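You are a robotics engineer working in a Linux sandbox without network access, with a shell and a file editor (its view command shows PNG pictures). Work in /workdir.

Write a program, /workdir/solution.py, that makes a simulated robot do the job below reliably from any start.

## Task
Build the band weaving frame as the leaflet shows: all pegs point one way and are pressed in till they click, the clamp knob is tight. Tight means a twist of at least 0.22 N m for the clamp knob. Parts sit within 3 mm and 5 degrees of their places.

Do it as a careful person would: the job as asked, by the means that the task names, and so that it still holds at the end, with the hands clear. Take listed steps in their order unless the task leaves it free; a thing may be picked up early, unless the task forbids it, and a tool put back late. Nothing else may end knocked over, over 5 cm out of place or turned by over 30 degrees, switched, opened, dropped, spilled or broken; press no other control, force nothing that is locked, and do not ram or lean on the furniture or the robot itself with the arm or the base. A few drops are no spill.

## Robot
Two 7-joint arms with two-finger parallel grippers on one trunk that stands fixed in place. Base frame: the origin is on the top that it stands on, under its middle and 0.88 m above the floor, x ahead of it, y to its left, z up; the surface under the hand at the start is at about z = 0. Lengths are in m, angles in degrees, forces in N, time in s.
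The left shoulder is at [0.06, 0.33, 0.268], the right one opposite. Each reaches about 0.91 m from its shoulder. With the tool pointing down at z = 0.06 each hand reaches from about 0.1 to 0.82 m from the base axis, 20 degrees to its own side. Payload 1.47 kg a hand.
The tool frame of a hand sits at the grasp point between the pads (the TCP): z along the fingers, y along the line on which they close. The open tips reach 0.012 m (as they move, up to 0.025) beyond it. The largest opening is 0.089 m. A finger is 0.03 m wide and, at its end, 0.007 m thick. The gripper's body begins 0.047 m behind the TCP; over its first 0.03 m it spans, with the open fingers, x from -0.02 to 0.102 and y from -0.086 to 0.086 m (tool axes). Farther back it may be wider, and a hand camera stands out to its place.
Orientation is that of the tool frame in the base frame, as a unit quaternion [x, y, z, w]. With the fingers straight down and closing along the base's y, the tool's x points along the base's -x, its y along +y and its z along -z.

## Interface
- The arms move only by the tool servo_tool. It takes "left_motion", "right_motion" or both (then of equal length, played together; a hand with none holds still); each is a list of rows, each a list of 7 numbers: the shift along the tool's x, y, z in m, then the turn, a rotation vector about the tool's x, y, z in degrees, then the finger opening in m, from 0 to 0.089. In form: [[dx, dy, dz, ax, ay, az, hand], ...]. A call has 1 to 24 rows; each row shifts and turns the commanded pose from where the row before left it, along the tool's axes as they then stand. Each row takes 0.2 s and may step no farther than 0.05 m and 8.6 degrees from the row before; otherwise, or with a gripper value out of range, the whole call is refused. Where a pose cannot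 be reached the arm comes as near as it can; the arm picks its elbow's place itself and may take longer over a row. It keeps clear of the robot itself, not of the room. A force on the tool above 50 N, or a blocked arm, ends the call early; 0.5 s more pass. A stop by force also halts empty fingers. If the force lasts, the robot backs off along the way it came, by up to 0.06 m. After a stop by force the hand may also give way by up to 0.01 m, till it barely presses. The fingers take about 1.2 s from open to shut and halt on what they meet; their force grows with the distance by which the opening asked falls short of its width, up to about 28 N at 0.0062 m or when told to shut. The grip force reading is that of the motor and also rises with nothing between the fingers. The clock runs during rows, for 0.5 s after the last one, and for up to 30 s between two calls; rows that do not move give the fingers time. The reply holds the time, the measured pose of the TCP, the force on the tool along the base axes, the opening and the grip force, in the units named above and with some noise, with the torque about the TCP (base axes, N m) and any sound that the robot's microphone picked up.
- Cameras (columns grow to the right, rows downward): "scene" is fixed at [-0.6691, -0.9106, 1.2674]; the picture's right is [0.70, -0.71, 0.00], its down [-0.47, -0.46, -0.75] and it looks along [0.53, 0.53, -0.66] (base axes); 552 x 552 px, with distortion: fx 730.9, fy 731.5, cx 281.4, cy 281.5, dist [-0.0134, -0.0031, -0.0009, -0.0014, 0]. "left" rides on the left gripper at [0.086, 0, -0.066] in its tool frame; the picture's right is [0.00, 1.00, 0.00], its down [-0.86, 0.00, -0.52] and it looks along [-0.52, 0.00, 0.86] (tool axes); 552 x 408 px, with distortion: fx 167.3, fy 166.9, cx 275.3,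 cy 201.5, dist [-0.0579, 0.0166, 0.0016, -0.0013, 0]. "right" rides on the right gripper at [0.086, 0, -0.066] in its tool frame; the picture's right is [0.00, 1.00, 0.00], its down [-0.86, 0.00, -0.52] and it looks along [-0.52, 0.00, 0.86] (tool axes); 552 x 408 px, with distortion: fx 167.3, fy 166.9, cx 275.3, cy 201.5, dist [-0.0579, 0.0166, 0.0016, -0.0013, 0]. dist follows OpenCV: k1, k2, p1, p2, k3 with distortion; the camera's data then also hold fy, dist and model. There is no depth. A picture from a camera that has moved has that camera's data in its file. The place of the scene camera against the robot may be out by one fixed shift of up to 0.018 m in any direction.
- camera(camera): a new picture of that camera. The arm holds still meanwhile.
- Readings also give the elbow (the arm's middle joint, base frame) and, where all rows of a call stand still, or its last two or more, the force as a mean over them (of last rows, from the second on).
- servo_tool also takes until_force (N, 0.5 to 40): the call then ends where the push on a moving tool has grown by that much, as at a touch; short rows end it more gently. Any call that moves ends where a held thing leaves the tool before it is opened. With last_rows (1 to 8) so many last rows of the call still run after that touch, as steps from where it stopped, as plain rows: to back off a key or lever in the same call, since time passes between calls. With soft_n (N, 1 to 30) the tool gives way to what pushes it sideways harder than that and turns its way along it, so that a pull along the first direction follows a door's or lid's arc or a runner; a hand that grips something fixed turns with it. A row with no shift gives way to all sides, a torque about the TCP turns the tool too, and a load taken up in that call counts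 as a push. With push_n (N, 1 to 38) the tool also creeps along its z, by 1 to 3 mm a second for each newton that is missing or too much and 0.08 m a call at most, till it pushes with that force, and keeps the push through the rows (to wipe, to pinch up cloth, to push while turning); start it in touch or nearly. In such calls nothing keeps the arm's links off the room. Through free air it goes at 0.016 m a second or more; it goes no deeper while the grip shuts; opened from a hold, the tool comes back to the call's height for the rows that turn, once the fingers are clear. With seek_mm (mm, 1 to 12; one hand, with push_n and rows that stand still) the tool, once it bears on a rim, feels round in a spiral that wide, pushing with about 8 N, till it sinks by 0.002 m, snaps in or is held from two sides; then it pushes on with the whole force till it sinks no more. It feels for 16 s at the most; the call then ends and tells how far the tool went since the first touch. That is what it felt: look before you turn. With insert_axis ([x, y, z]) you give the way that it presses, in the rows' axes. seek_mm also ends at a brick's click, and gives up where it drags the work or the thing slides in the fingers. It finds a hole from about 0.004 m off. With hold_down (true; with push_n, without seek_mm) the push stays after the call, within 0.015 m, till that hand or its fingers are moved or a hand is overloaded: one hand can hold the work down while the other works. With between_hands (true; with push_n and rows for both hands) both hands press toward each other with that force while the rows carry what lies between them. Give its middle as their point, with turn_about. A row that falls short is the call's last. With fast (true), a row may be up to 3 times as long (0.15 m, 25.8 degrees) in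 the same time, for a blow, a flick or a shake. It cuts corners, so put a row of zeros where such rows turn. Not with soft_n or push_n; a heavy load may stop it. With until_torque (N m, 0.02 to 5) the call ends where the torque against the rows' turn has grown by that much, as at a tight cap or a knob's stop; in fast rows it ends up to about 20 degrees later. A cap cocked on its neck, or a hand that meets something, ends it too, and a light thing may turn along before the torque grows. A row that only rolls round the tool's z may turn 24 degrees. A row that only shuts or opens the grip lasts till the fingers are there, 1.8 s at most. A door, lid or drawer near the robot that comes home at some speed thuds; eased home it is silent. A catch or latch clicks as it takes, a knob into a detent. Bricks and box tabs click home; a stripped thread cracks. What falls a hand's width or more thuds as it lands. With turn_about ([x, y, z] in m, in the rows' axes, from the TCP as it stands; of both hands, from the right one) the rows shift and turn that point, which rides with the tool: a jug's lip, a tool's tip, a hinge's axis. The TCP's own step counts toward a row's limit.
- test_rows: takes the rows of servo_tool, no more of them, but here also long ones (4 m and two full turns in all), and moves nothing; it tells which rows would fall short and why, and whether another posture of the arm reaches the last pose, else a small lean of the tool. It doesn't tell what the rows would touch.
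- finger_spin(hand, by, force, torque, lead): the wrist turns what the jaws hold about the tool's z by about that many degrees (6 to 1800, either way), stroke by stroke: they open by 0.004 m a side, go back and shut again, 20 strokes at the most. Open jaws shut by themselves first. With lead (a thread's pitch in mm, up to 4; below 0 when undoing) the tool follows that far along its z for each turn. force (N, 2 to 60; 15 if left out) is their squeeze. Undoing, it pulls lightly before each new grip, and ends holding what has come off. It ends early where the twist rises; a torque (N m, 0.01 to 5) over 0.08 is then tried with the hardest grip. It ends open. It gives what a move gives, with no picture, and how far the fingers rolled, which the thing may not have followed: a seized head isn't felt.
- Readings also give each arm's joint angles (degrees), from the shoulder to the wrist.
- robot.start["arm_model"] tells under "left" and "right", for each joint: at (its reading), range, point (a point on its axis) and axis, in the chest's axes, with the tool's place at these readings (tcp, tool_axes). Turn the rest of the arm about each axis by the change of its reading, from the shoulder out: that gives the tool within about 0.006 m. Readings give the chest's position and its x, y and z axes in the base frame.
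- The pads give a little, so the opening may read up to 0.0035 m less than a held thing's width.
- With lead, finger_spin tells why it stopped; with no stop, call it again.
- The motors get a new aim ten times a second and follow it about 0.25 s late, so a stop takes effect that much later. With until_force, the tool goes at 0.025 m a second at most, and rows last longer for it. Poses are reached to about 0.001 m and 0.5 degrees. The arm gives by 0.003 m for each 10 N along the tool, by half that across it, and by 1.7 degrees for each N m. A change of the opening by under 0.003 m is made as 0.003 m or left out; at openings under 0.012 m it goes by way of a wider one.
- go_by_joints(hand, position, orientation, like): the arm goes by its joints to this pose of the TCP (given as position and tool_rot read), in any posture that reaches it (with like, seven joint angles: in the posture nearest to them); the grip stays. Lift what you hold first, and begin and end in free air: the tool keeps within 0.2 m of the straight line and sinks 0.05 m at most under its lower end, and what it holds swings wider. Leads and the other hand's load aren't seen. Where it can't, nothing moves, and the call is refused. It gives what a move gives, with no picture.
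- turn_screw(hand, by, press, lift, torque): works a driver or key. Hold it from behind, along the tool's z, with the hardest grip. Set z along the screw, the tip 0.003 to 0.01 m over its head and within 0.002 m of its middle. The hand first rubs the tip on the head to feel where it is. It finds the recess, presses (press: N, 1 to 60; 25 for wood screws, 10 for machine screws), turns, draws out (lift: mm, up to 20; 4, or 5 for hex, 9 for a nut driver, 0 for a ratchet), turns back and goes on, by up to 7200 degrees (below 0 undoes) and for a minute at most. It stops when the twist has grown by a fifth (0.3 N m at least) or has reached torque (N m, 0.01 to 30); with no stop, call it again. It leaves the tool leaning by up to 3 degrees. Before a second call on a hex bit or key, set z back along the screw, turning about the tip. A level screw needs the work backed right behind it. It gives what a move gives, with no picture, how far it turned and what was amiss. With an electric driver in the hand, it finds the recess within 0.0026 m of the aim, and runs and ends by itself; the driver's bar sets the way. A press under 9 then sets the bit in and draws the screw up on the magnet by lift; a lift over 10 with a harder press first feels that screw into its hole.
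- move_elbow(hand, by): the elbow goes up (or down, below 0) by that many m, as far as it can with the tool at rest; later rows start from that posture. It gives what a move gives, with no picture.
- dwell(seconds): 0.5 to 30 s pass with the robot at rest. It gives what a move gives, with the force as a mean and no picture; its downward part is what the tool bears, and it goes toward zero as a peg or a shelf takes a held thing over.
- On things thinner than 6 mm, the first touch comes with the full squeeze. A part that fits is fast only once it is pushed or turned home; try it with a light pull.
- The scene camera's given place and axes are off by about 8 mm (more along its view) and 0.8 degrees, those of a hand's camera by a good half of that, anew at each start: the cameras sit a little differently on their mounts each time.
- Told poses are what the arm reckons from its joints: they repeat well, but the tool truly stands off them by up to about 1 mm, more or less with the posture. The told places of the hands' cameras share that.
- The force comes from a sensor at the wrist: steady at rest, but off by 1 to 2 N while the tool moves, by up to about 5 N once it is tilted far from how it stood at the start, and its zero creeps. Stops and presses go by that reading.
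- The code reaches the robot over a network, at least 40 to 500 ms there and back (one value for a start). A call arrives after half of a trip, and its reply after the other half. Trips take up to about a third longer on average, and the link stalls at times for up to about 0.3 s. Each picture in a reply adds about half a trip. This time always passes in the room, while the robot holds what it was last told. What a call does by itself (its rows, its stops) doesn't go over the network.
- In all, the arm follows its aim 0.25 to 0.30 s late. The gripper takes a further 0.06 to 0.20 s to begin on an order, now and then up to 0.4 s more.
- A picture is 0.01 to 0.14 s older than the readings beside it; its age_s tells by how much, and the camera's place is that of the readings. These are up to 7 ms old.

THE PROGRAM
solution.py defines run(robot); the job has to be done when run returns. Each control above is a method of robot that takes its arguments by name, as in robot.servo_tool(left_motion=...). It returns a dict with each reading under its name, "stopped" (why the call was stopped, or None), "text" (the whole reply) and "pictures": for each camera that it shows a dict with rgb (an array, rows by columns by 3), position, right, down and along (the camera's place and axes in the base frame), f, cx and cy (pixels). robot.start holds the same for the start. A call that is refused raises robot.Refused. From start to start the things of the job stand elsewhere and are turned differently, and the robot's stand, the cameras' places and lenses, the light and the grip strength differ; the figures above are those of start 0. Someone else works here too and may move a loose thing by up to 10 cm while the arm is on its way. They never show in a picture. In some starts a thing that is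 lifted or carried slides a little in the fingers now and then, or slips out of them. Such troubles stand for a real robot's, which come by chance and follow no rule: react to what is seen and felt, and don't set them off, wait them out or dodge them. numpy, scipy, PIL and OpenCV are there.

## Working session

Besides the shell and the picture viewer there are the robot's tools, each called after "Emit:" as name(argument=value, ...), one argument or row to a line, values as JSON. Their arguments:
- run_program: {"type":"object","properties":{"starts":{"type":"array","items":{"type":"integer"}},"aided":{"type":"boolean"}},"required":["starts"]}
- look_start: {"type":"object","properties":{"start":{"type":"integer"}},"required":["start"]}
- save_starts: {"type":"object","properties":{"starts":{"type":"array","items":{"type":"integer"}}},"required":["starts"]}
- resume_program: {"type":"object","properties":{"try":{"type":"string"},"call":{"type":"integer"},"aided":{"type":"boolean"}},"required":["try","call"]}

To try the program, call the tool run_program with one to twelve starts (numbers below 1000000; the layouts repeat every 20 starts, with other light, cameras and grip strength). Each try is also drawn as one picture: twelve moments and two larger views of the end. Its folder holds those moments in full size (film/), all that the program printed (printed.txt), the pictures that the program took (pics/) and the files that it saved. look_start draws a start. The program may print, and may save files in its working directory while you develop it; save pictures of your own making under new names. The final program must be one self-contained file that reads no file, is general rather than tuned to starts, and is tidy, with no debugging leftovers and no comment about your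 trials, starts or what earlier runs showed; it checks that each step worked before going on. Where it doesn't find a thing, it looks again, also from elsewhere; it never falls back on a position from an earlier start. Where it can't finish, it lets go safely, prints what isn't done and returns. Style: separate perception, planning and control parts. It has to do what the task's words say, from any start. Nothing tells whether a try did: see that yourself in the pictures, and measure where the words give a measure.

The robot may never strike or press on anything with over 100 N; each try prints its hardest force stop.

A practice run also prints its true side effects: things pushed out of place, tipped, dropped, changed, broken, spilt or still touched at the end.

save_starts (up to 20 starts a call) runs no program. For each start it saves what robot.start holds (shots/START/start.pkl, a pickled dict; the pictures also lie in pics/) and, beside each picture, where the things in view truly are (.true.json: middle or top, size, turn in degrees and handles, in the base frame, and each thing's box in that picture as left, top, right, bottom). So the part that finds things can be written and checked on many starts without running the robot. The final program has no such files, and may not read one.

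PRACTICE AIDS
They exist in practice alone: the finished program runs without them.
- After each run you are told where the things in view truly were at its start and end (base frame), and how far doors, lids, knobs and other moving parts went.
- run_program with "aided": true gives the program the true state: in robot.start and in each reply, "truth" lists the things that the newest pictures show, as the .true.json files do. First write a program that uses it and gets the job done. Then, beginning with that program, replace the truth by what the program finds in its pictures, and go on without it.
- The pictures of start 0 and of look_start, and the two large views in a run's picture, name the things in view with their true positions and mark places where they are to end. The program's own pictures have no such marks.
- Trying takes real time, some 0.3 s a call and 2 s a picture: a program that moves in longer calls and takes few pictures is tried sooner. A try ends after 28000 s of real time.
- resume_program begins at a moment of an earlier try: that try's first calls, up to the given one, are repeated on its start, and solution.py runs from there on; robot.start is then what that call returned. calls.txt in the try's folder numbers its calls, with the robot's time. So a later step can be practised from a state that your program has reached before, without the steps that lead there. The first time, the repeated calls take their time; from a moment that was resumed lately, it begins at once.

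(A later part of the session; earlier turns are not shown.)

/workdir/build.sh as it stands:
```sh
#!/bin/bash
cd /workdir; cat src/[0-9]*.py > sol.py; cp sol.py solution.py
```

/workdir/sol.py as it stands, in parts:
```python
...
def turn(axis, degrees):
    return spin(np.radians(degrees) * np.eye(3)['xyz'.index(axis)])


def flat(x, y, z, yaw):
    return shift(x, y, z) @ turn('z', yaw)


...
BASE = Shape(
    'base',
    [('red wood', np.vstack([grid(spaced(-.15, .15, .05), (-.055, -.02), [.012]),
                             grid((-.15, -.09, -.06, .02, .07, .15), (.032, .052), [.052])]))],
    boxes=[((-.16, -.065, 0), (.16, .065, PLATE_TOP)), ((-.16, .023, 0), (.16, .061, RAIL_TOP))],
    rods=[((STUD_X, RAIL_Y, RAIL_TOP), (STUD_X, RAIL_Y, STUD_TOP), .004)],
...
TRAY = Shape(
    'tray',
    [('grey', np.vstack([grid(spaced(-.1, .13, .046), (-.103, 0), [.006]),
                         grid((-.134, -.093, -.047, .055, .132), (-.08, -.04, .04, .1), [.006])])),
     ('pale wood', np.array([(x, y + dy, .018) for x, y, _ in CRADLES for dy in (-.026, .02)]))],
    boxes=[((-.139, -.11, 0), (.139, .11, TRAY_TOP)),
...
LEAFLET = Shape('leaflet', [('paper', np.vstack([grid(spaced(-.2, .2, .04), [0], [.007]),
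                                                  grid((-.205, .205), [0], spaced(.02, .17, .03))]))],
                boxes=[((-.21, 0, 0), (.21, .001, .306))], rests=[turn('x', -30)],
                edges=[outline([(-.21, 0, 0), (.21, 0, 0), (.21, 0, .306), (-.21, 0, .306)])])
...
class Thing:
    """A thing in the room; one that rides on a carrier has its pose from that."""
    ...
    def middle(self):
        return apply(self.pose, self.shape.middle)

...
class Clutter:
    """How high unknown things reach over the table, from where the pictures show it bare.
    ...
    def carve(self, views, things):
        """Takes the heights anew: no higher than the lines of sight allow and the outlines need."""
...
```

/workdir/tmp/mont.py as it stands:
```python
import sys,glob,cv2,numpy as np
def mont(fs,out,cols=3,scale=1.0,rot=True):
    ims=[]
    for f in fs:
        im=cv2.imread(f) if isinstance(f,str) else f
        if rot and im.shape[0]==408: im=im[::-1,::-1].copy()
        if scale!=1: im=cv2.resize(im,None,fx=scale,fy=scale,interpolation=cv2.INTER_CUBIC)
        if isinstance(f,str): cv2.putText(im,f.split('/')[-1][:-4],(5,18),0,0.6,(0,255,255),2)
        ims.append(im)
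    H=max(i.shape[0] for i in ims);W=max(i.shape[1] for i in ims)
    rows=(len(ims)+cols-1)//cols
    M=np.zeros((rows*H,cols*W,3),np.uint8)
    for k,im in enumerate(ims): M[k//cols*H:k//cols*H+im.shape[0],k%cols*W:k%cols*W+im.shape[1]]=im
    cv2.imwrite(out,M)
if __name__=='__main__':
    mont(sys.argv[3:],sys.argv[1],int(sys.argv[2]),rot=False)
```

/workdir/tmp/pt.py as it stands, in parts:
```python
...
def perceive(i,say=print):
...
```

```bash
cd /workdir; cat src/50_planning.py src/55_handling.py
```

```text
# ======================================================================================
# Planning
# ======================================================================================

TRAVEL_GAP = 0.014
JOINT_WEIGHT = np.array([1, 1, 0.7, 0.8, 0.5, 0.5, 0.3])


@dataclass(eq=False)
class Limb:
    """What the planner knows of an arm; what it holds rides on it."""
    chain: Chain
    joints: np.ndarray
    width: float
    pose: np.ndarray

    @property
    def hand(self):
        return self.chain.hand

    def balls(self):
        centres, tool = self.chain.body(self.joints)
        hand = np.vstack([HOUSING_BALLS, finger_balls(self.width)])
        return np.vstack([np.c_[centres[0], self.chain.radii],
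                          np.c_[apply(tool[0], hand[:, :3]), hand[:, 3]]])


class Room:
    """All that stands in the way: things, the clutter about them, and the robot."""

    def __init__(self, limbs):
        self.limbs = limbs
        self.things = []
        self.clutter = Clutter(limbs)

    def standing(self):
        return [thing for thing in self.things if not isinstance(thing.carrier, Limb)]

    def held_by(self, limb):
        return next((thing for thing in self.things if thing.carrier is limb), None)

    def gap(self, centres, radii, things, floor=True):
        """The least gap from each set of balls to the table, the clutter and the things."""
        gaps = np.minimum(centres[..., 2] if floor else 1.0, self.clutter.gap(centres)) - radii
        radii = np.broadcast_to(radii, gaps.shape)
        for thing in things:
            local = apply(inverse(thing.pose), centres)
            near = box_distance(local, thing.shape.low, thing.shape.high) - radii < 0.04
            if near.any():
                gaps[near] = np.minimum(gaps[near], thing.shape.distance(local[near]) - radii[near])
        return np.minimum(gaps.min(-1), 0.04)

    def hand_gap(self, tools, width, load=None, touched=(), without=()):
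        """The gap around a hand at these poses; its fingers may meet the touched things."""
        things = [thing for thing in self.standing() if thing not in without]
        others = [thing for thing in things if thing not in touched]
        sets = [(HOUSING_BALLS + (0, 0, 0, 0.002), things), (finger_balls(width), others)]
        if load is not None:
            sets.append((load, others))
        return np.min([self.gap(spread(tools, balls), balls[:, 3], among) for balls, among in sets], 0)

    def arm_gap(self, limb, joints, width, load=None, without=(), partner=None):
        """The gap around an arm's links, and from its hand and load to the robot."""
        centres, tools = limb.chain.body(joints)
        links, radii = limb.chain.links, limb.chain.radii
        things = [thing for thing in self.standing() if thing not in without]
        gaps = self.gap(centres[:, links > 2], radii[links > 2] + 0.004, things)
        hand = np.vstack([HOUSING_BALLS[::3], HOUSING_BALLS[48:], finger_balls(width)[::2]]
                         + ([] if load is None else [load]))
        hand_centres = spread(tools, hand)
        if partner is None:
            partner = next(other for other in self.limbs.values() if other is not limb)
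        fixed = np.vstack([STAND_BALLS, partner.balls()])
        moving = np.concatenate([centres[:, links > 1], hand_centres], 1)
        pairs = [(moving, np.r_[radii[links > 1], hand[:, 3]], fixed[None, :, :3], fixed[:, 3] + 0.004),
                 (centres[:, links > 4], radii[links > 4] - 0.012, centres[:, links < 3], radii[links < 3]),
                 (hand_centres, hand[:, 3], centres[:, links < 6], radii[links < 6])]
        for a, a_radii, b, b_radii in pairs:
            square = (a * a).sum(-1)[:, :, None] + (b * b).sum(-1)[:, None] - 2 * a @ b.transpose(0, 2, 1)
            apart = np.sqrt(np.maximum(square, 0)) - a_radii[:, None] - b_radii
            gaps = np.minimum(gaps, apart.min((1, 2)))
        return gaps


def spread(tools, balls):
    return np.einsum('nij,kj->nki', tools[:, :3, :3], balls[:, :3]) + tools[:, None, :3, 3]


def load_balls(shape, grip):
    """A held part's balls in the tool's frame; grip is the tool's pose in the part's."""
    return np.c_[apply(inverse(grip), shape.balls[:, :3]), shape.balls[:, 3]]


@dataclass(eq=False)
class Course:
    """A hand's straight way from a hover pose in free air to its work, the last pose."""
    poses: list
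    width: float
    cost: float = 0.0
    load: np.ndarray = None
    grip: object = None
    limb: Limb = None
    joints: np.ndarray = None


def posture_cost(chain, joints):
    """Higher near the joints' ends, with the elbow aside and with the wrist bent back."""
    slack = np.minimum(joints - chain.low, chain.high - joints) - JOINT_MARGIN
    cramped = np.maximum(0, 1 - slack / (25, 25, 25, 8, 25, 15, 20)) ** 2
    return (0.6 * cramped.sum(-1) + 0.3 * (joints[..., 2] / 60) ** 2 + 0.1 * (joints[..., 4] / 90) ** 2
            + 0.7 * np.clip((20 - joints[..., 5]) / 20, 0, 1))


def workable(room, limb, courses, touched=(), without=(), partner=None):
    """Those of the courses that the arm can follow clear of everything, cheapest first."""
    chain, kept = limb.chain, []
    for course in courses:
        poses = np.array(course.poses)
        span = np.linalg.norm(poses[:, :3, 3] - 0.247 * poses[:, :3, 2] - chain.shoulder, axis=1)
        if span.max() > 0.73 or span.min() < 0.12:
            continue
        if room.hand_gap(poses, course.width, course.load, touched, without).min() < 0:
            continue
        hovers = np.array([shift(0, 0, rise) @ poses[0] for rise in np.arange(0, 0.17, 0.02)])
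        gaps = room.hand_gap(hovers, course.width, course.load, (), without)
        first = int(np.argmax(gaps >= TRAVEL_GAP))
        if gaps[first] >= TRAVEL_GAP and gaps[:first + 1].min() > 0:
            kept.append(replace(course, poses=[hovers[first], *course.poses]))
    if not kept:
        return []
    seeds = np.array([chain.seeds(course.poses[-1]) for course in kept])
    owner = np.repeat(np.arange(len(kept)), seeds.shape[1])
    poses = np.array([course.poses for course in kept])
    joints, reached = chain.solve(poses[owner, -1], seeds.reshape(-1, 7))
    _, distinct = np.unique(np.c_[owner, np.round(joints / 20)][reached], axis=0, return_index=True)
    owner, track = owner[reached][distinct], joints[reached][distinct][:, None]
    for k in range(poses.shape[1] - 2, -1, -1):
        if len(owner):
            joints, reached = chain.solve(poses[owner, k], track[:, 0], settle=False)
            reached &= abs(joints - track[:, 0]).max(1) < 45
            owner, track = owner[reached], np.concatenate([joints[:, None], track], 1)[reached]
    found = []
    for index in np.unique(owner):
        course, tracks = kept[index], track[owner == index]
        gaps = room.arm_gap(limb, tracks.reshape(-1, 7), course.width, course.load, without, partner)
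        gaps = gaps.reshape(len(tracks), -1)
        costs = posture_cost(chain, tracks).max(1) + 0.6 * np.maximum(0, 1 - gaps.min(1) / 0.03)
        costs[(gaps.min(1) < 0.003) | (gaps[:, 0] < 0.008)] = np.inf
        if np.isfinite(costs.min()):
            found.append(replace(course, limb=limb, joints=tracks[costs.argmin()],
                                 cost=course.cost + costs.min()))
    return sorted(found, key=lambda course: course.cost)


def plan_path(room, limb, goal, rng, barred=()):
    """Postures that lead from the arm's own to the goal, by a roadmap checked as it is used."""
    chain, held = limb.chain, room.held_by(limb)
    load = None if held is None else load_balls(held.shape, inverse(held.offset))
    width = limb.width

    def gaps(joints):
        tools = chain.frames(joints)[:, 7] @ chain.tool
        within = np.min([0.6 - tools[:, 2, 3], 0.15 - tools[:, 2, 2]], 0)
        return np.min([within, room.hand_gap(tools, width, load), room.arm_gap(limb, joints, width, load)], 0)

    ends = np.array([limb.joints, goal])
    end_gaps = gaps(ends)

    def clear(joints):
        away = abs(joints[:, None] - ends).max(2)
        return gaps(joints) >= np.minimum(0.022, (end_gaps - 0.004 + 0.0005 * away).min(1))

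    def passable(a, b):
        steps = np.linspace(a, b, int(np.linalg.norm((b - a) * JOINT_WEIGHT) / 1.5) + 3)
        return (not any(abs(steps - posture).max(1).min() < 8 for posture in barred)
                and clear(steps[::5]).all() and clear(steps).all())

    if passable(*ends):
        return [ends[1]]
    rises = (0.05, 0.1, 0.16, 0.24)
    raised, reached = chain.solve(np.array([shift(0, 0, rise) @ chain.pose(end) for end in ends for rise in rises]),
                                  np.repeat(ends, len(rises), 0), settle=False)
    for scatter, count in ((12, 50), (25, 100), (45, 200)):
        nodes = ends[0] + rng.uniform(size=(count, 1)) * (ends[1] - ends[0])
        nodes += rng.normal(size=(count, 7)) * scatter + (0, -scatter / 2, 0, -scatter / 2, 0, scatter / 2, 0)
        nodes = np.vstack([raised[reached], np.clip(nodes, chain.low + 10, chain.high - 10)])
        nodes = np.vstack([ends, nodes[clear(nodes)]])
        lengths = np.linalg.norm((nodes[:, None] - nodes) * JOINT_WEIGHT, axis=2) + 10
        lengths[0, 1] = lengths[1, 0] = 0
        proven = set()
        for _ in range(150):
            _, before = dijkstra(lengths, indices=1, return_predecessors=True)
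            if before[0] < 0:
                break
            way = [0]
            while way[-1] != 1:
                way.append(before[way[-1]])
            for a, b in zip(way, way[1:]):
                if (a, b) not in proven and not passable(nodes[a], nodes[b]):
                    lengths[a, b] = lengths[b, a] = 0
                    break
                proven.add((a, b))
            else:
                return list(nodes[way[1:]])
    raise Trouble(f'the {limb.hand} arm finds no clear way')


@dataclass(eq=False)
class Grip:
    """The tool's pose in a part's frame, the width held and the opening to come with."""
    pose: np.ndarray
    width: float
    opening: float
    cost: float = 0.0


def pinch(point, heading, lean, width, below, ahead=0.0):
    """The tool's pose with the finger tips' lowest corner so far below a point, and their
    middle so far from it toward the heading."""
    tip = apply(shift(point) @ turn('z', heading), (ahead, 0, 0.015 * abs(np.sin(np.radians(lean))) - below))
    return shift(tip) @ aim(heading, lean) @ shift(0, 0, -finger_reach(width))


def post_grips(shape):
    length = shape.high[2]
    for rest, (width, half) in zip(shape.rests, ((.036, .01), (.02, .018)) * 2):
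        holds = [(length - 0.04, -90, lean, 0) for lean in (-45, -55, -62)]
        holds += [(length / 2, heading, lean, 0.3) for heading in (-90, 90) for lean in (0, -25, 25)]
        for station, heading, lean, cost in holds:
            pose = inverse(rest) @ pinch((0, station, 0), heading, lean, width, half - 0.002)
            yield Grip(pose, width, width + 0.016, cost)


def peg_grips():
    for lean in (-8, 0, 8):
        yield Grip(pinch((0, -0.0463, 0), -90, lean, .016, .013), .016, .032, 0.1)
    for heading, lean in product((-90, 90), (0, -12, 12, -25, 25, -35, 35)):
        yield Grip(pinch((0, -0.003, 0), heading, lean, .016, .014), .016, .032, 0.2 + abs(lean) / 200)
    for station, heading, lean in ((-.03, -90, 0), (-.03, -90, 6), (0, 90, 0), (0, -90, -20), (0, 90, 20)):
        yield Grip(pinch((0, station, 0), heading, lean, .016, .0068), .016, .032, 0.5)


def disc_grips(height, width, depths):
    for (below, cost), lean in product(depths, (0, 15, 25, 33, -25)):
        if below > 0.02 * abs(np.sin(np.radians(lean))):
            pose = pinch((0, 0, height), 0, lean, width, below, -0.014 * np.sin(np.radians(lean)))
            yield Grip(pose, width, width + 0.016, cost + abs(lean) / 150)


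GRIPS = {
    BASE: [Grip(pinch((0, RAIL_Y, RAIL_TOP), heading, lean, .038, .022), .038, .064, abs(lean) / 100)
           for heading in (0, 180) for lean in (0, -15, 15)],
    BLOCK: [Grip(pinch((0, 0, BLOCK_HEIGHT), heading, lean, .036, .022), .036, .05, abs(lean) / 100)
            for heading in (-90, 90) for lean in (0, -15, 15, -28, 28)],
    WASHER: list(disc_grips(.0015, .0255, ((.0092, 0), (.0009, 0.5)))),
    KNOB: list(disc_grips(.0135, .034, ((.0115, 0),))),
    **dict.fromkeys((WARP_PEG, DARK_PEG), list(peg_grips())),
    **{shape: list(post_grips(shape)) for shape in POSTS.values()}}


def same_turns(shape):
    """The turns that leave a part as it is, each with a cost for using it."""
    if shape in (WASHER, KNOB):
        return [(turn('z', yaw), 0) for yaw in range(0, 360, 30)]
    if shape in (WARP_PEG, DARK_PEG):
        return [(turn('y', roll), abs(roll) / 60) for roll in (0, -12, 12, -24, 24)]
    return [(np.eye(4), 0)]


@dataclass(eq=False)
class Seat:
    """Where a part is to go: a pose on an anchor, or in the room.

    The part comes from the way given, in its own axes. It meets the seat's rim at the entry's
    distance, and the hand leaves it short of the seat by so much.
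    """
    offset: np.ndarray
    anchor: Thing = None
    way: tuple = (0, 0, 1)
    entry: float = 0.0
    short: float = 0.0
    cost: float = 0.0

    @property
    def pose(self):
        return self.offset if self.anchor is None else self.anchor.pose @ self.offset

    @property
    def outward(self):
        return self.pose[:3, :3] @ self.way


def resting_seat(pose, cost=0.0, entry=0.015):
    return Seat(pose, None, pose[2, :3], entry, cost=cost)


class Planner:
    """Chooses arms, grips and places, with the arm that does not work at its rest."""

    def __init__(self, room):
        self.room = room
        self.rests = {}

    def partner(self, limb):
        other = next(other for other in self.room.limbs.values() if other is not limb)
        return self.rests.get(other, other)

    def reachable(self, limb, courses, touched=(), without=()):
        return workable(self.room, limb, courses, touched, without, self.partner(limb))

    def picks(self, limb, thing, grips):
        """Ways to take a thing where it lies."""
        courses = []
        for grip, (twin, cost) in product(grips, same_turns(thing.shape)):
            tool = thing.pose @ twin @ grip.pose
            if tool[2, 2] < -0.42 and abs(tool[2, 1]) < 0.3 and self.room.hand_gap(
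                    tool[None], grip.width, touched=[thing])[0] >= 0:
                poses = [shift(0, 0, rise) @ tool for rise in (0.08, 0.03, 0.015, 0)]
                courses.append(Course(poses, grip.opening, grip.cost + cost, grip=grip))
        return self.reachable(limb, courses, touched=[thing])

    def placings(self, limb, thing, grips, seat):
        """Ways to bring a thing to a seat."""
        courses = []
        for grip, (twin, cost) in product(grips, same_turns(thing.shape)):
            tool = seat.pose @ twin @ grip.pose
            if tool[2, 2] < -0.3:
                lead = seat.entry + 0.018
                poses = [shift(seat.outward * out) @ tool for out in (lead, (lead + seat.short) / 2, seat.short)]
                load = load_balls(thing.shape, grip.pose) - (0, 0, 0, 0.002)
                courses.append(Course(poses, grip.opening, seat.cost + cost, load, grip))
        return self.reachable(limb, courses, [seat.anchor], [thing])

    def moves(self, thing, seat, ends=None):
        """The pick that leads most cheaply straight to the seat, and that cost."""
        best = (None, np.inf)
        for limb in self.room.limbs.values():
            placings = self.placings(limb, thing, GRIPS[thing.shape], seat) if ends is None else ends[limb]
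            costs = {course.grip: course.cost for course in placings[::-1]}
            for pick in self.picks(limb, thing, costs):
                if pick.cost + costs[pick.grip] < best[1]:
                    best = (pick, pick.cost + costs[pick.grip])
        return best

    def stopovers(self, thing, seat):
        """Free places for a thing from which a pick leads straight to the seat, the best first."""
        shape, room = thing.shape, self.room
        others = [other for other in room.standing() if other is not thing]
        places = []
        for tray in (other for other in others if other.shape is TRAY and shape in (WARP_PEG, DARK_PEG)):
            places += [Seat(shift(cradle), tray, entry=0.012) for cradle in CRADLES
                       if all(gap_between(other.pose, tray.pose @ shift(cradle)) > 0.02 for other in others)]
        spots = [(x, y, yaw) for x, y, yaw in grid(np.arange(0.18, 0.41, 0.03), np.arange(-0.5, 0.5, 0.03),
                                                   [0] if shape in (WASHER, KNOB) else range(0, 360, 30))]
        poses = np.array([shape.lying(shape.rests[0], *spot) for spot in spots])
        gaps = room.gap(spread(poses, shape.balls), shape.balls[:, 3], others, floor=False)
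        costs = 0.5 + 30 * (0.04 - gaps) + [2 * np.hypot(x - 0.32, (y - thing.middle[1]) / 2) for x, y, _ in spots]
        places += [resting_seat(poses[k], costs[k]) for k in np.argsort(costs) if gaps[k] > 0.016][:400]
        ends = {limb: self.placings(limb, thing, GRIPS[shape], seat) for limb in room.limbs.values()}
        was = (thing.offset, thing.carrier)
        for place in places:
            thing.put(place.pose)
            onward = self.moves(thing, seat, ends)[1]
            thing.offset, thing.carrier = was
            if onward < np.inf:
                yield replace(place, cost=place.cost + onward)

    def first_pick(self, thing, seat):
        """The pick to begin with: straight to the seat if that goes well, else to a stopover."""
        pick, cost = self.moves(thing, seat)
        if cost > 3.0:
            for place in islice(self.stopovers(thing, seat), 12):
                other, other_cost = self.moves(thing, place)
                if other_cost - 1.0 < cost:
                    return other, place
        if pick is None:
            raise Trouble(f'no hand can bring the {thing.shape.name} to its place')
        return pick, seat

    def backings(self, holder, post, height, pressing):
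        """Ways to set shut finger tips behind a post while the other arm works at its front."""
        courses, tips = [], finger_balls(0.0)
        for heading, lean, roll in product(range(0, 181, 30), (30, 45, 60, 75), range(0, 360, 90)):
            hand = aim(heading, lean) @ turn('z', roll)
            centres = apply(hand, tips[:, :3])
            depth = centres[:, 1] - tips[:, 3]
            touch = centres[depth < depth.min() + 0.0015].mean(0)
            tool = post.pose @ shift(np.subtract((0, POST_FACE, height), (touch[0], depth.min(), touch[2]))) @ hand
            poses = [shift(post.pose[:3, 1] * out) @ tool for out in (0.035, 0.001)]
            courses.append(Course(poses, 0.0, abs(heading - 90) / 120 + (75 - lean) / 120))
        return workable(self.room, holder, courses, [post], partner=pressing)

    def outlooks(self, limb, camera, target, aims):
        """Ways to look at a target, from (heading, lean, distance) in the order of liking."""
        sight = camera[:3, 3] + np.outer([distance for _, _, distance in aims], unit(np.array([-0.2, 0, 1.0])))
        poses = [shift(target) @ aim(heading, lean) @ shift(-point) for (heading, lean, _), point in zip(aims, sight)]
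        found = self.reachable(limb, [Course([pose], limb.width, 0.1 * k) for k, pose in enumerate(poses)])
        return sorted(found, key=lambda course: course.cost + 8 * gap_between(*course.poses))

    def work_places(self, base):
        """Free places for the base at which both arms work well: the pegs' heads toward the far
        side, the posts toward the robot."""
        others = [other for other in self.room.standing() if not other.rides_on(base)]
        spots = grid(np.arange(0.27, 0.335, 0.01), np.arange(-0.2, 0.15, 0.01), np.arange(85, 116, 5))
        poses = np.array([flat(x, y, 0, yaw) for x, y, yaw in spots])
        rim = np.vstack([grid(spaced(-.16, .16, .01), (-.065, .065), [.004]), grid((-.16, .16), spaced(-.065, .065, .01), [.004]),
                         grid(spaced(-.14, .14, .02), spaced(-.05, .05, .02), [.004])])
        gaps = self.room.gap(spread(poses, rim), 0.0, others, floor=False)
        costs = (np.abs(spots - (0.31, 0.08, 100)) / (0.05, 0.12, 25)).sum(1) + 120 * np.maximum(0, 0.022 - gaps)
        return [resting_seat(poses[k], costs[k]) for k in np.argsort(costs) if gaps[k] > 0.008][:60:3]
```

```bash
cd /workdir; cat src/60_control.py; cat tmp/pt.py tmp/truth.py
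```

```text
# ======================================================================================
# Control
# ======================================================================================

class Lost(Trouble):
    """What a hand held is no longer in it."""


class Arm(Limb):
    """An arm with its newest readings and the opening last asked of its fingers."""

    def __init__(self, start, hand):
        super().__init__(Chain(start, hand), None, None, None)
        self.read(start)
        self.opening = min(self.width, WIDEST)

    def read(self, reply):
        hand = self.hand
        self.joints = np.array(reply[f'{hand}_joint angles'], float)
        self.width = float(np.clip(reply[f'{hand}_width'], 0, WIDEST))
        self.pose = shift(reply[f'{hand}_position'])
        self.pose[:3, :3] = Rotation.from_quat(reply[f'{hand}_tool_rot']).as_matrix()
        self.force = np.array(reply.get(f'{hand}_mean force', reply[f'{hand}_ft_force']), float)
        self.torque = np.array(reply[f'{hand}_wrist_torque'], float)

    def rows_to(self, goal, step, turn_step=7.0):
        count = int(max(gap_between(self.pose, goal) / step, angle_between(self.pose, goal) / turn_step)) + 1
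        poses = [blend(self.pose, goal, k / count) for k in range(count + 1)]
        return [self.row(a[:3, :3].T @ (b[:3, 3] - a[:3, 3]), np.degrees(turn_between(a, b)))
                for a, b in zip(poses, poses[1:])]

    def row(self, move=(0, 0, 0), twist=(0, 0, 0)):
        return [float(value) for value in (*move, *twist, self.opening)]

    def row_along(self, move):
        """A row that shifts the hand by a vector in the base's axes."""
        return self.row(self.pose[:3, :3].T @ move)


class Control:
    """Moves the arms and keeps the room's picture of them up to date."""

    def __init__(self, robot):
        self.robot = robot
        self.arms = {hand: Arm(robot.start, hand) for hand in HANDS}
        self.room = Room(self.arms)
        self.rng = np.random.default_rng(0)
        self.stopped, self.heard = None, ''

    def call(self, name, **arguments):
        reply = getattr(self.robot, name)(**arguments)
        for arm in self.arms.values():
            arm.read(reply)
        self.stopped = reply['stopped']
        self.heard += ' '.join(text for text in reply['text'].split('\n') if text.startswith('heard'))
        for arm in self.arms.values():
            held = self.room.held_by(arm)
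            if held is not None and arm.width < 0.008:
                held.put(held.pose)
                raise Lost(f'the {held.shape.name} slipped out of the {arm.hand} hand')
        return reply

    def servo(self, motions, **options):
        """Plays rows, given by arm; True if they all ran."""
        length = max(map(len, motions.values()))
        motions = {f'{arm.hand}_motion': rows + [arm.row()] * (length - len(rows))
                   for arm, rows in motions.items()}
        for first in range(0, length, 24):
            self.call('servo_tool', **{name: rows[first:first + 24] for name, rows in motions.items()}, **options)
            if self.stopped:
                return False
        return True

    def rest(self, arm, rows=3):
        self.servo({arm: [arm.row()] * rows})

    def move(self, arm, goal, step=0.015, within=0.003):
        """Straight to a pose through free air."""
        for _ in range(4):
            if not self.servo({arm: arm.rows_to(goal, step) + [arm.row()]}):
                raise Trouble(f'the {arm.hand} hand was stopped: {self.stopped}')
            if gap_between(arm.pose, goal) < within and angle_between(arm.pose, goal) < 0.4 + 300 * within:
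                return
        if gap_between(arm.pose, goal) > within + 0.002:
            raise Trouble(f'the {arm.hand} hand does not get to its pose')

    def feel(self, arm, goal, force, step=0.003):
        """Straight toward a pose till the push grows by the force; True if it got there."""
        return self.servo({arm: arm.rows_to(goal, step) + [arm.row()]}, until_force=force)

    def fingers(self, arm, opening):
        arm.opening = opening
        self.rest(arm, 3)

    def travel(self, arm, goal):
        """By the joints to a posture, round everything that is known."""
        barred = []
        for _ in range(6):
            for posture in plan_path(self.room, arm, goal, self.rng, barred):
                refused = self.swing(arm, posture)
                if refused is not None:
                    break
            else:
                return
            if abs(refused - goal).max() < 10:
                break
            barred.append(refused)
        raise Trouble(f'the {arm.hand} arm is refused its way')

    def swing(self, arm, goal):
        """Along a straight line of the joints; gives the posture that was refused, if any."""
        start = arm.joints
        count = int(abs((goal - start) * (1, 1, 1, 1, 1, 1, 0.6)).max() / 35) + 1
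        for posture in np.linspace(start, goal, count + 1)[1:]:
            pose = arm.chain.pose(posture)
            try:
                self.call('go_by_joints', hand=arm.hand, position=pose[:3, 3].tolist(), like=posture.tolist(),
                          orientation=Rotation.from_matrix(pose[:3, :3]).as_quat().tolist())
            except self.robot.Refused:
                return posture
            if self.stopped:
                raise Trouble(f'the {arm.hand} arm was stopped: {self.stopped}')
        return None
import sys,time; sys.path.insert(0,'/workdir/tmp')
from truth import *
from mont import mont
np.set_printoptions(precision=1,suppress=True,linewidth=200)
def load_views(i):
    log=pickle.load(open(LOGS[i],'rb'));st=pickle.load(open(f'/workdir/shots/{i%20}/start.pkl','rb'))
    ch={h:Chain(st,h) for h in HANDS};M={h:Mount(np.eye(4)) for h in HANDS};V=[]
    for l in log:
        limbs={h:Limb(ch[h],*l['limbs'][h]) for h in HANDS}
        v=View(l['pic'],M[l['hand']],limbs[l['hand']],limbs);v.tag=l['tag'];v.hand=l['hand'];v.rgb=l['pic']['rgb'];V.append(v)
    return V,M,truth_things([t for l in log for t in l['truth']])
def err(th,T):
    c=[t for t,_ in T if t.shape is th.shape]
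    if not c: return f'{th.middle.round(3).tolist()} yaw {yaw_of(th.pose):.1f}'
    t=min(c,key=lambda t:np.linalg.norm(t.middle-th.middle))
    return f'{(th.middle-t.middle)*1e3} {np.degrees(turn_between(t.pose,th.pose))}'
def draw(v,things,scale=1.5,mask=False):
    im=v.rgb[:,:,::-1].copy()
    if mask: im[v.depth<1]=im[v.depth<1]//2+np.array([0,0,100],np.uint8)
    im=cv2.resize(im,None,fx=scale,fy=scale,interpolation=cv2.INTER_CUBIC)
    for th in things:
        loc,px,n,ok=v.find_edges(th,things,1.5);uv=v.project(apply(th.pose,loc))
        for u,o in zip(uv,ok): cv2.circle(im,tuple(np.round(((u+.5)*scale-.5)*8).astype(int)),9,(255,0,0) if o else (0,0,255),-1,cv2.LINE_AA,3)
    return im[:int(340*scale)]
def sc(th,V,things): return round(evidence(th,best_views(V,th,3),things).agreement,2)
def perceive(i,say=print):
    V,M,T=load_views(i)
    S=[v for v in V if v.tag in('survey','start')];W=(0.1,0.45,-0.6,0.65);things=[]
    base=search(BASE,S,[],W,view_count=1);things.append(base)
    C=[v for v in V if v.tag=='cal']
    fit(C,things,[play_of(base,(.01,.01,.001,.2,.2,3))]+[(m,None,MOUNT_PLAY) for m in M.values()],(12,9,7,5,4,3,2,1.5,1.5))
    for shape,win,floors,spread,n in [(LEAFLET,(0.35,0.7,-0.4,0.4),[0],ON_ITS_FLOOR,8),(TRAY,W,[0],ON_ITS_FLOOR,4),(POSTS['tall post'],W,[0],ON_ITS_FLOOR,10),(POSTS['short post'],W,[0],ON_ITS_FLOOR,10),(BLOCK,W,[0,.01],ANYHOW,6),(KNOB,W,[0.004],ANYHOW,6),(WASHER,W,[0.012],ANYHOW,6),(DARK_PEG,W,[0.012],ANYHOW,6)]:
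        th=search(shape,V,things,win,floors,spread)
        if th: things.append(th)
        else: say('missing',shape.name)
    fit([v for v in V if v.tag!='start'],things,[play_of(t,(.003,.003,.001,.3,.3,2)) for t in things if t.shape is not LEAFLET]+[(m,None,MOUNT_PLAY) for m in M.values()],(3,2,1.5))
    for th in things[1:2]+things[-2:-1]: say('  ',th.shape.name,sc(th,V,things),err(th,T))
    return V,M,T,things
if __name__=='__main__':
  ims=[]
  for i in map(int,sys.argv[1:]):
    print('==',i);V,M,T,things=perceive(i)
    t0=time.time();cl=Clutter({});cl.carve(V,things);print('carve',round(time.time()-t0,1))
    im=cv2.applyColorMap(np.clip(cl.heights/0.15*255,0,255).astype(np.uint8),cv2.COLORMAP_TURBO)[::-1,::-1];ims.append(cv2.resize(im,None,fx=4,fy=4,interpolation=0))
  mont(ims,'/workdir/tmp/a.png',2,rot=False)
import sys,pickle,json,glob
sys.path.insert(0,'/workdir')
from sol import *
def truth_pose(t):
    n=t['name']
    if 'centre' not in t or 'yaw' not in t: return None
    c=np.array(t['centre'],float);F=flat(*c,t['yaw'])
    if n=='weaving frame base': return BASE,flat(c[0],c[1],0,t['yaw'])
    if n.endswith('frame post'):
        s=POSTS[n.split()[0]+' post'];return s,F@turn('x',-90)@shift(-s.middle)
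    if n=='weaving frame board': return TRAY,flat(c[0],c[1],0,t['yaw'])
    s={'warp peg':WARP_PEG,'dark heddle peg':DARK_PEG,'tension block':BLOCK,'brass washer':WASHER,'clamp knob':KNOB}.get(n)
    if s is not None: return s,F@shift(-s.middle)
def truth_things(T):
    out={}
    for t in T:
        r=truth_pose(t)
        if r: out[(t['name'],tuple(t['centre']))]=(Thing(*r),t)
    return list(out.values())
LOGS={i:f for f in sorted(glob.glob('/workdir/runs/*/log.pkl')) for i in [int(f.split('start')[1].split('/')[0])]}
```

View /workdir/start0/pics/000_scene.png

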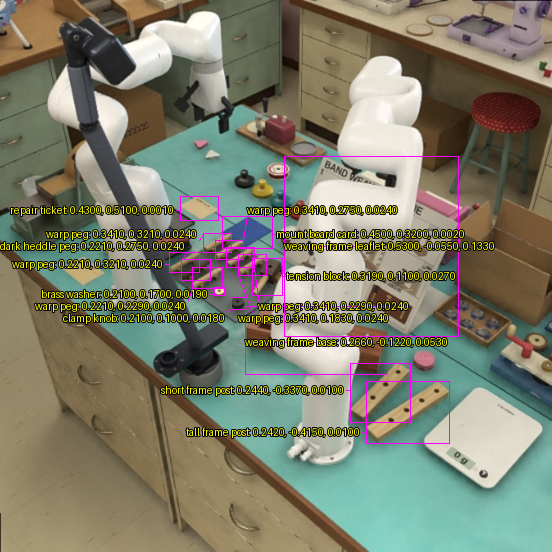

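```bash
cd /workdir; cat tmp/exp.py; cat tmp/mont.py; ls runs; ls runs/022_start4; tail -20 runs/022_start4/calls.txt; cat runs/022_start4/printed.txt | tail -30
```

```text
import pickle
class Slab:
    def __init__(s,h): s.h=h
    def gap(s,c): return c[...,2]-s.h
def eye_pose(target,heading,lean,dist):
    R=aim(heading,lean);look=unit(np.array([-0.2,0,1.0]))
    return placed(R,np.array(target)-R[:3,:3]@(look*dist+[0.086,0,-0.066]))
def run(robot):
    C=Control(robot);room=C.room;room.clutter=Slab(0.29);log=[]
    L,R=C.arms['left'],C.arms['right']
    def snap(a,tag):
        r=robot.camera(camera=a.hand);log.append(dict(tag=tag,hand=a.hand,pic=r['pictures'][a.hand],truth=r['truth'],limbs={h:(b.joints,b.width,b.pose) for h,b in C.arms.items()}));return r['truth']
    def go(a,poses):
        c=workable(room,a,[Course([p],a.width,0.1*i) for i,p in enumerate(poses)])
        if not c: print('no',a.hand);return False
        C.travel(a,c[0].joints[0]);return True
    for h,a in C.arms.items(): log.append(dict(tag='start',hand=h,pic=robot.start['pictures'][h],truth=robot.start['truth'],limbs={h:(b.joints,b.width,b.pose) for h,b in C.arms.items()}))
    park=lambda a: go(a,[shift(0.27,-a.chain.sense*0.58,0.38)@aim(-a.chain.sense*30)])
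    T=list(robot.start['truth'])
    park(L)
    for y in (0.0,-0.36):
        go(R,[eye_pose((0.27,y,0),0,-11,0.43)]);T+=snap(R,'survey')
    park(R)
    for y in (0.48,0.15):
        go(L,[eye_pose((0.27,y,0),0,-11,0.43)]);T+=snap(L,'survey')
    c=np.array([t for t in T if 'base' in t['name']][0]['centre']);room.clutter=Slab(0.11)
    lf=[t for t in T if 'leaflet' in t['name']][0]['centre']
    room.things.append(Thing(LEAFLET,flat(0.435,lf[1],0,-90)@LEAFLET_LEAN))
    for a in (L,R):
        for h,lean,d in ((-75,-11,0.21),(0,20,0.24),(0,-30,0.2),(75,-11,0.21)):
            if go(a,[eye_pose(c*[1,1,0.6],h+dh,lean*k,d) for dh in (0,15,-15) for k in (1,0.5)]): snap(a,'cal')
        if a is L:
            tc=np.mean([t['centre'] for t in T if 'peg' in t['name']],0)+[0,-0.05,0]
            for h,lean,d in ((0,-11,0.26),(-60,-11,0.2)):
                if go(a,[eye_pose(tc*[1,1,0.6],h+dh,lean*k,d) for dh in (0,15,-15) for k in (1,0.5)]): snap(a,'tray')
        else:
            pc=np.mean([t['centre'] for t in T if 'post' in t['name']],0)
            for h,lean,d in ((0,-11,0.24),(60,-11,0.2)):
                if go(a,[eye_pose(pc*[1,1,0.6],h+dh,lean*k,d) for dh in (0,15,-15) for k in (1,0.5)]): snap(a,'posts')
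        park(a)
    pickle.dump(log,open('log.pkl','wb'))
import sys,glob,cv2,numpy as np
def mont(fs,out,cols=3,scale=1.0,rot=True):
    ims=[]
    for f in fs:
        im=cv2.imread(f) if isinstance(f,str) else f
        if rot and im.shape[0]==408: im=im[::-1,::-1].copy()
        if scale!=1: im=cv2.resize(im,None,fx=scale,fy=scale,interpolation=cv2.INTER_CUBIC)
        if isinstance(f,str): cv2.putText(im,f.split('/')[-1][:-4],(5,18),0,0.6,(0,255,255),2)
        ims.append(im)
    H=max(i.shape[0] for i in ims);W=max(i.shape[1] for i in ims)
    rows=(len(ims)+cols-1)//cols
    M=np.zeros((rows*H,cols*W,3),np.uint8)
    for k,im in enumerate(ims): M[k//cols*H:k//cols*H+im.shape[0],k%cols*W:k%cols*W+im.shape[1]]=im
    cv2.imwrite(out,M)
if __name__=='__main__':
    mont(sys.argv[3:],sys.argv[1],int(sys.argv[2]),rot=False)
002_start4
003_start1
004_start1
005_start1
006_start1
007_start1
008_start1
009_start1
010_start1
011_start1
012_start1
013_start1
014_start1
015_start1
016_start1
017_start1
018_start1
019_start0
020_start0
020_start1
021_start14
021_start17
021_start18
021_start4
021_start7
021_start9
022_start4
calls.txt
film
film.png
pics
printed.txt
solution.py
1 2.0 s go_by_joints
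2 4.0 s go_by_joints
3 5.9 s go_by_joints
4 7.7 s go_by_joints
5 9.6 s go_by_joints
6 11.3 s go_by_joints
7 12.6 s go_by_joints
8 12.7 s camera
9 14.4 s go_by_joints
10 16.0 s go_by_joints
11 17.6 s go_by_joints
12 19.2 s go_by_joints
13 20.7 s go_by_joints
14 20.9 s camera
15 22.5 s go_by_joints
16 24.0 s go_by_joints
17 25.5 s go_by_joints
18 26.9 s go_by_joints
19 27.1 s camera
time_s: 26.9
left_position: [0.2707, 0.5787, 0.3799]
left_tool_rot: [0.966, 0.258, 0.0, -0.002]
left_ft_force: [-0.2, 0.3, 0.0]
left_wrist_torque: [-0.06, -0.02, 0.0]
left_width: 0.0889
left_grip_force: 0.1
left_joint angles: [-47.8, -28.4, -1.4, 118.6, -0.8, 89.6, -19.0]
left_elbow: [-0.003, 0.2611, 0.5512]
right_position: [0.4192, -0.6126, 0.6295]
right_tool_rot: [0.698, -0.22, 0.477, 0.486]
right_ft_force: [0.3, 0.4, 0.2]
right_wrist_torque: [0.1, 0.06, 0.09]
right_width: 0.0896
right_grip_force: 1.9
right_joint angles: [-53.8, -39.0, 14.2, 125.0, -61.9, 22.0, 42.9]
right_elbow: [-0.016, -0.2061, 0.5278]
chest position: [-0.0001, -0.0001, 0.2681]
chest axes: [[1.0, -0.001, 0.0], [0.001, 1.0, 0.0], [0.0, 0.0, 1.0]]
stops so far: 1, the hardest at 82 N
stopped (right hand): the force on the tool passed its limit at 82 N (the readings are from after the stop); the commanded pose is now t
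```

```bash
cd /workdir; ./build.sh; cd tmp; time python3 pt.py 17 1 7 9
```

```text
== 17
missing leaflet
   tray 0.9 [ 0.2 -0.8  0.6] [-0.   0.   0.1]
   washer 0.99 [1.3 0.6 4.1] [ 2.5 -2.3 84.9]
carve 3.8
== 1
missing washer
   leaflet 0.96 [0.512, 0.05, 0.133] yaw -89.5
   clamp knob 0.99 [-0.5  0.7  1.8] [ 0.2 -1.1 89. ]
carve 3.6
== 7
   leaflet 0.96 [0.511, 0.042, 0.133] yaw -89.7
   washer 0.7 [-91.  321.4  -3.9] [-2.3  4.1 89.8]
carve 3.5
== 9
   leaflet 0.85 [0.509, -0.056, 0.133] yaw -90.6
   washer 0.75 [-85.4 360.5  -9. ] [ 1.9  0.2 90. ]
carve 3.9
real	1m30.296s
user	1m32.413s
sys	0m1.050s
```

View /workdir/tmp/a.png

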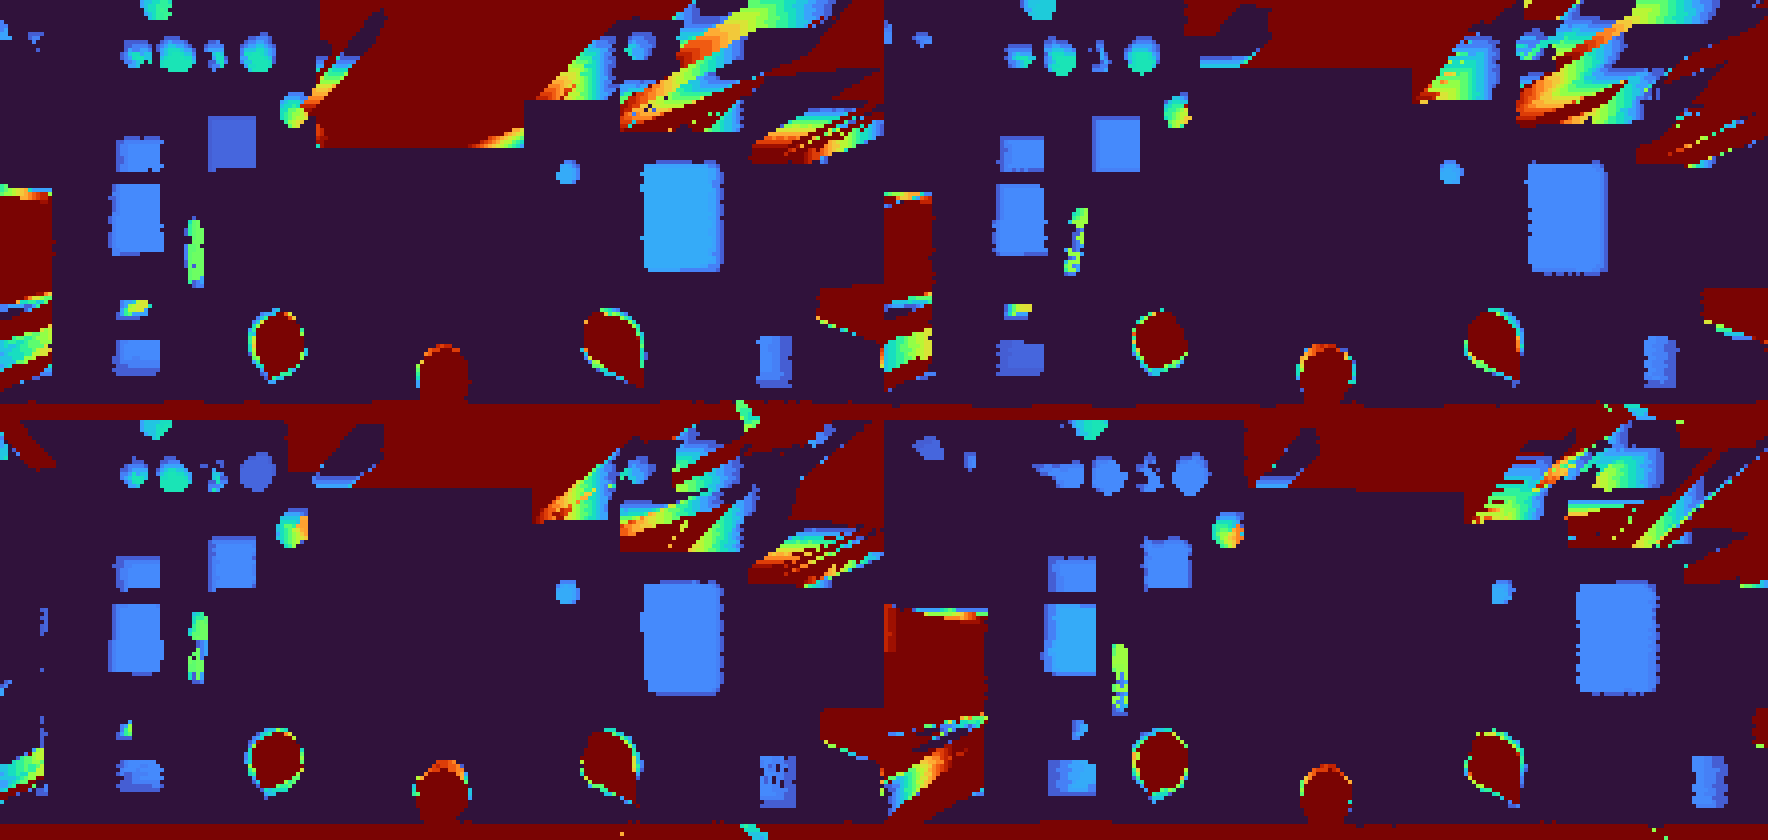

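```bash
cd /workdir/tmp; cat > cache.py <<'EOF'
from pt import *
for i in (0,1,7,9,17):
    V,M,T,things=perceive(i,say=lambda *a:None)
    lf=[t for t in things if t.shape is LEAFLET]
    if not lf:
        lf=[Thing(LEAFLET,flat(0.435,-0.055+(0.0 if i in(0,9,17) else 0.1),0,-90)@turn('x',-30))]
    tt=[t for t,_ in T]
    al=lf+tt
    cl=Clutter({});cl.carve(V,al)
    pickle.dump((cl.heights,[(t.shape.name,t.pose) for t in al]),open(f'scene{i}.pkl','wb'))
    print(i,[(t.shape.name,t.middle.round(3).tolist()) for t in al if t.shape in (LEAFLET,TRAY,BASE)],len(al))
EOF
time python3 cache.py
```

```text
0 [('leaflet', [0.51, -0.057, 0.133]), ('base', [0.266, -0.122, 0.053]), ('tray', [0.28, 0.205, 0.013])] 15
1 [('leaflet', [0.512, 0.05, 0.133]), ('base', [0.28, -0.025, 0.053]), ('tray', [0.269, 0.31, 0.013])] 15
7 [('leaflet', [0.511, 0.042, 0.133]), ('base', [0.236, -0.036, 0.053]), ('tray', [0.28, 0.305, 0.013])] 15
9 [('leaflet', [0.509, -0.056, 0.133]), ('base', [0.263, -0.127, 0.053]), ('tray', [0.28, 0.205, 0.013])] 15
17 [('leaflet', [0.512, -0.055, 0.132]), ('base', [0.244, -0.068, 0.053]), ('tray', [0.28, 0.305, 0.013])] 15
real	2m5.568s
user	2m8.241s
sys	0m1.134s
```

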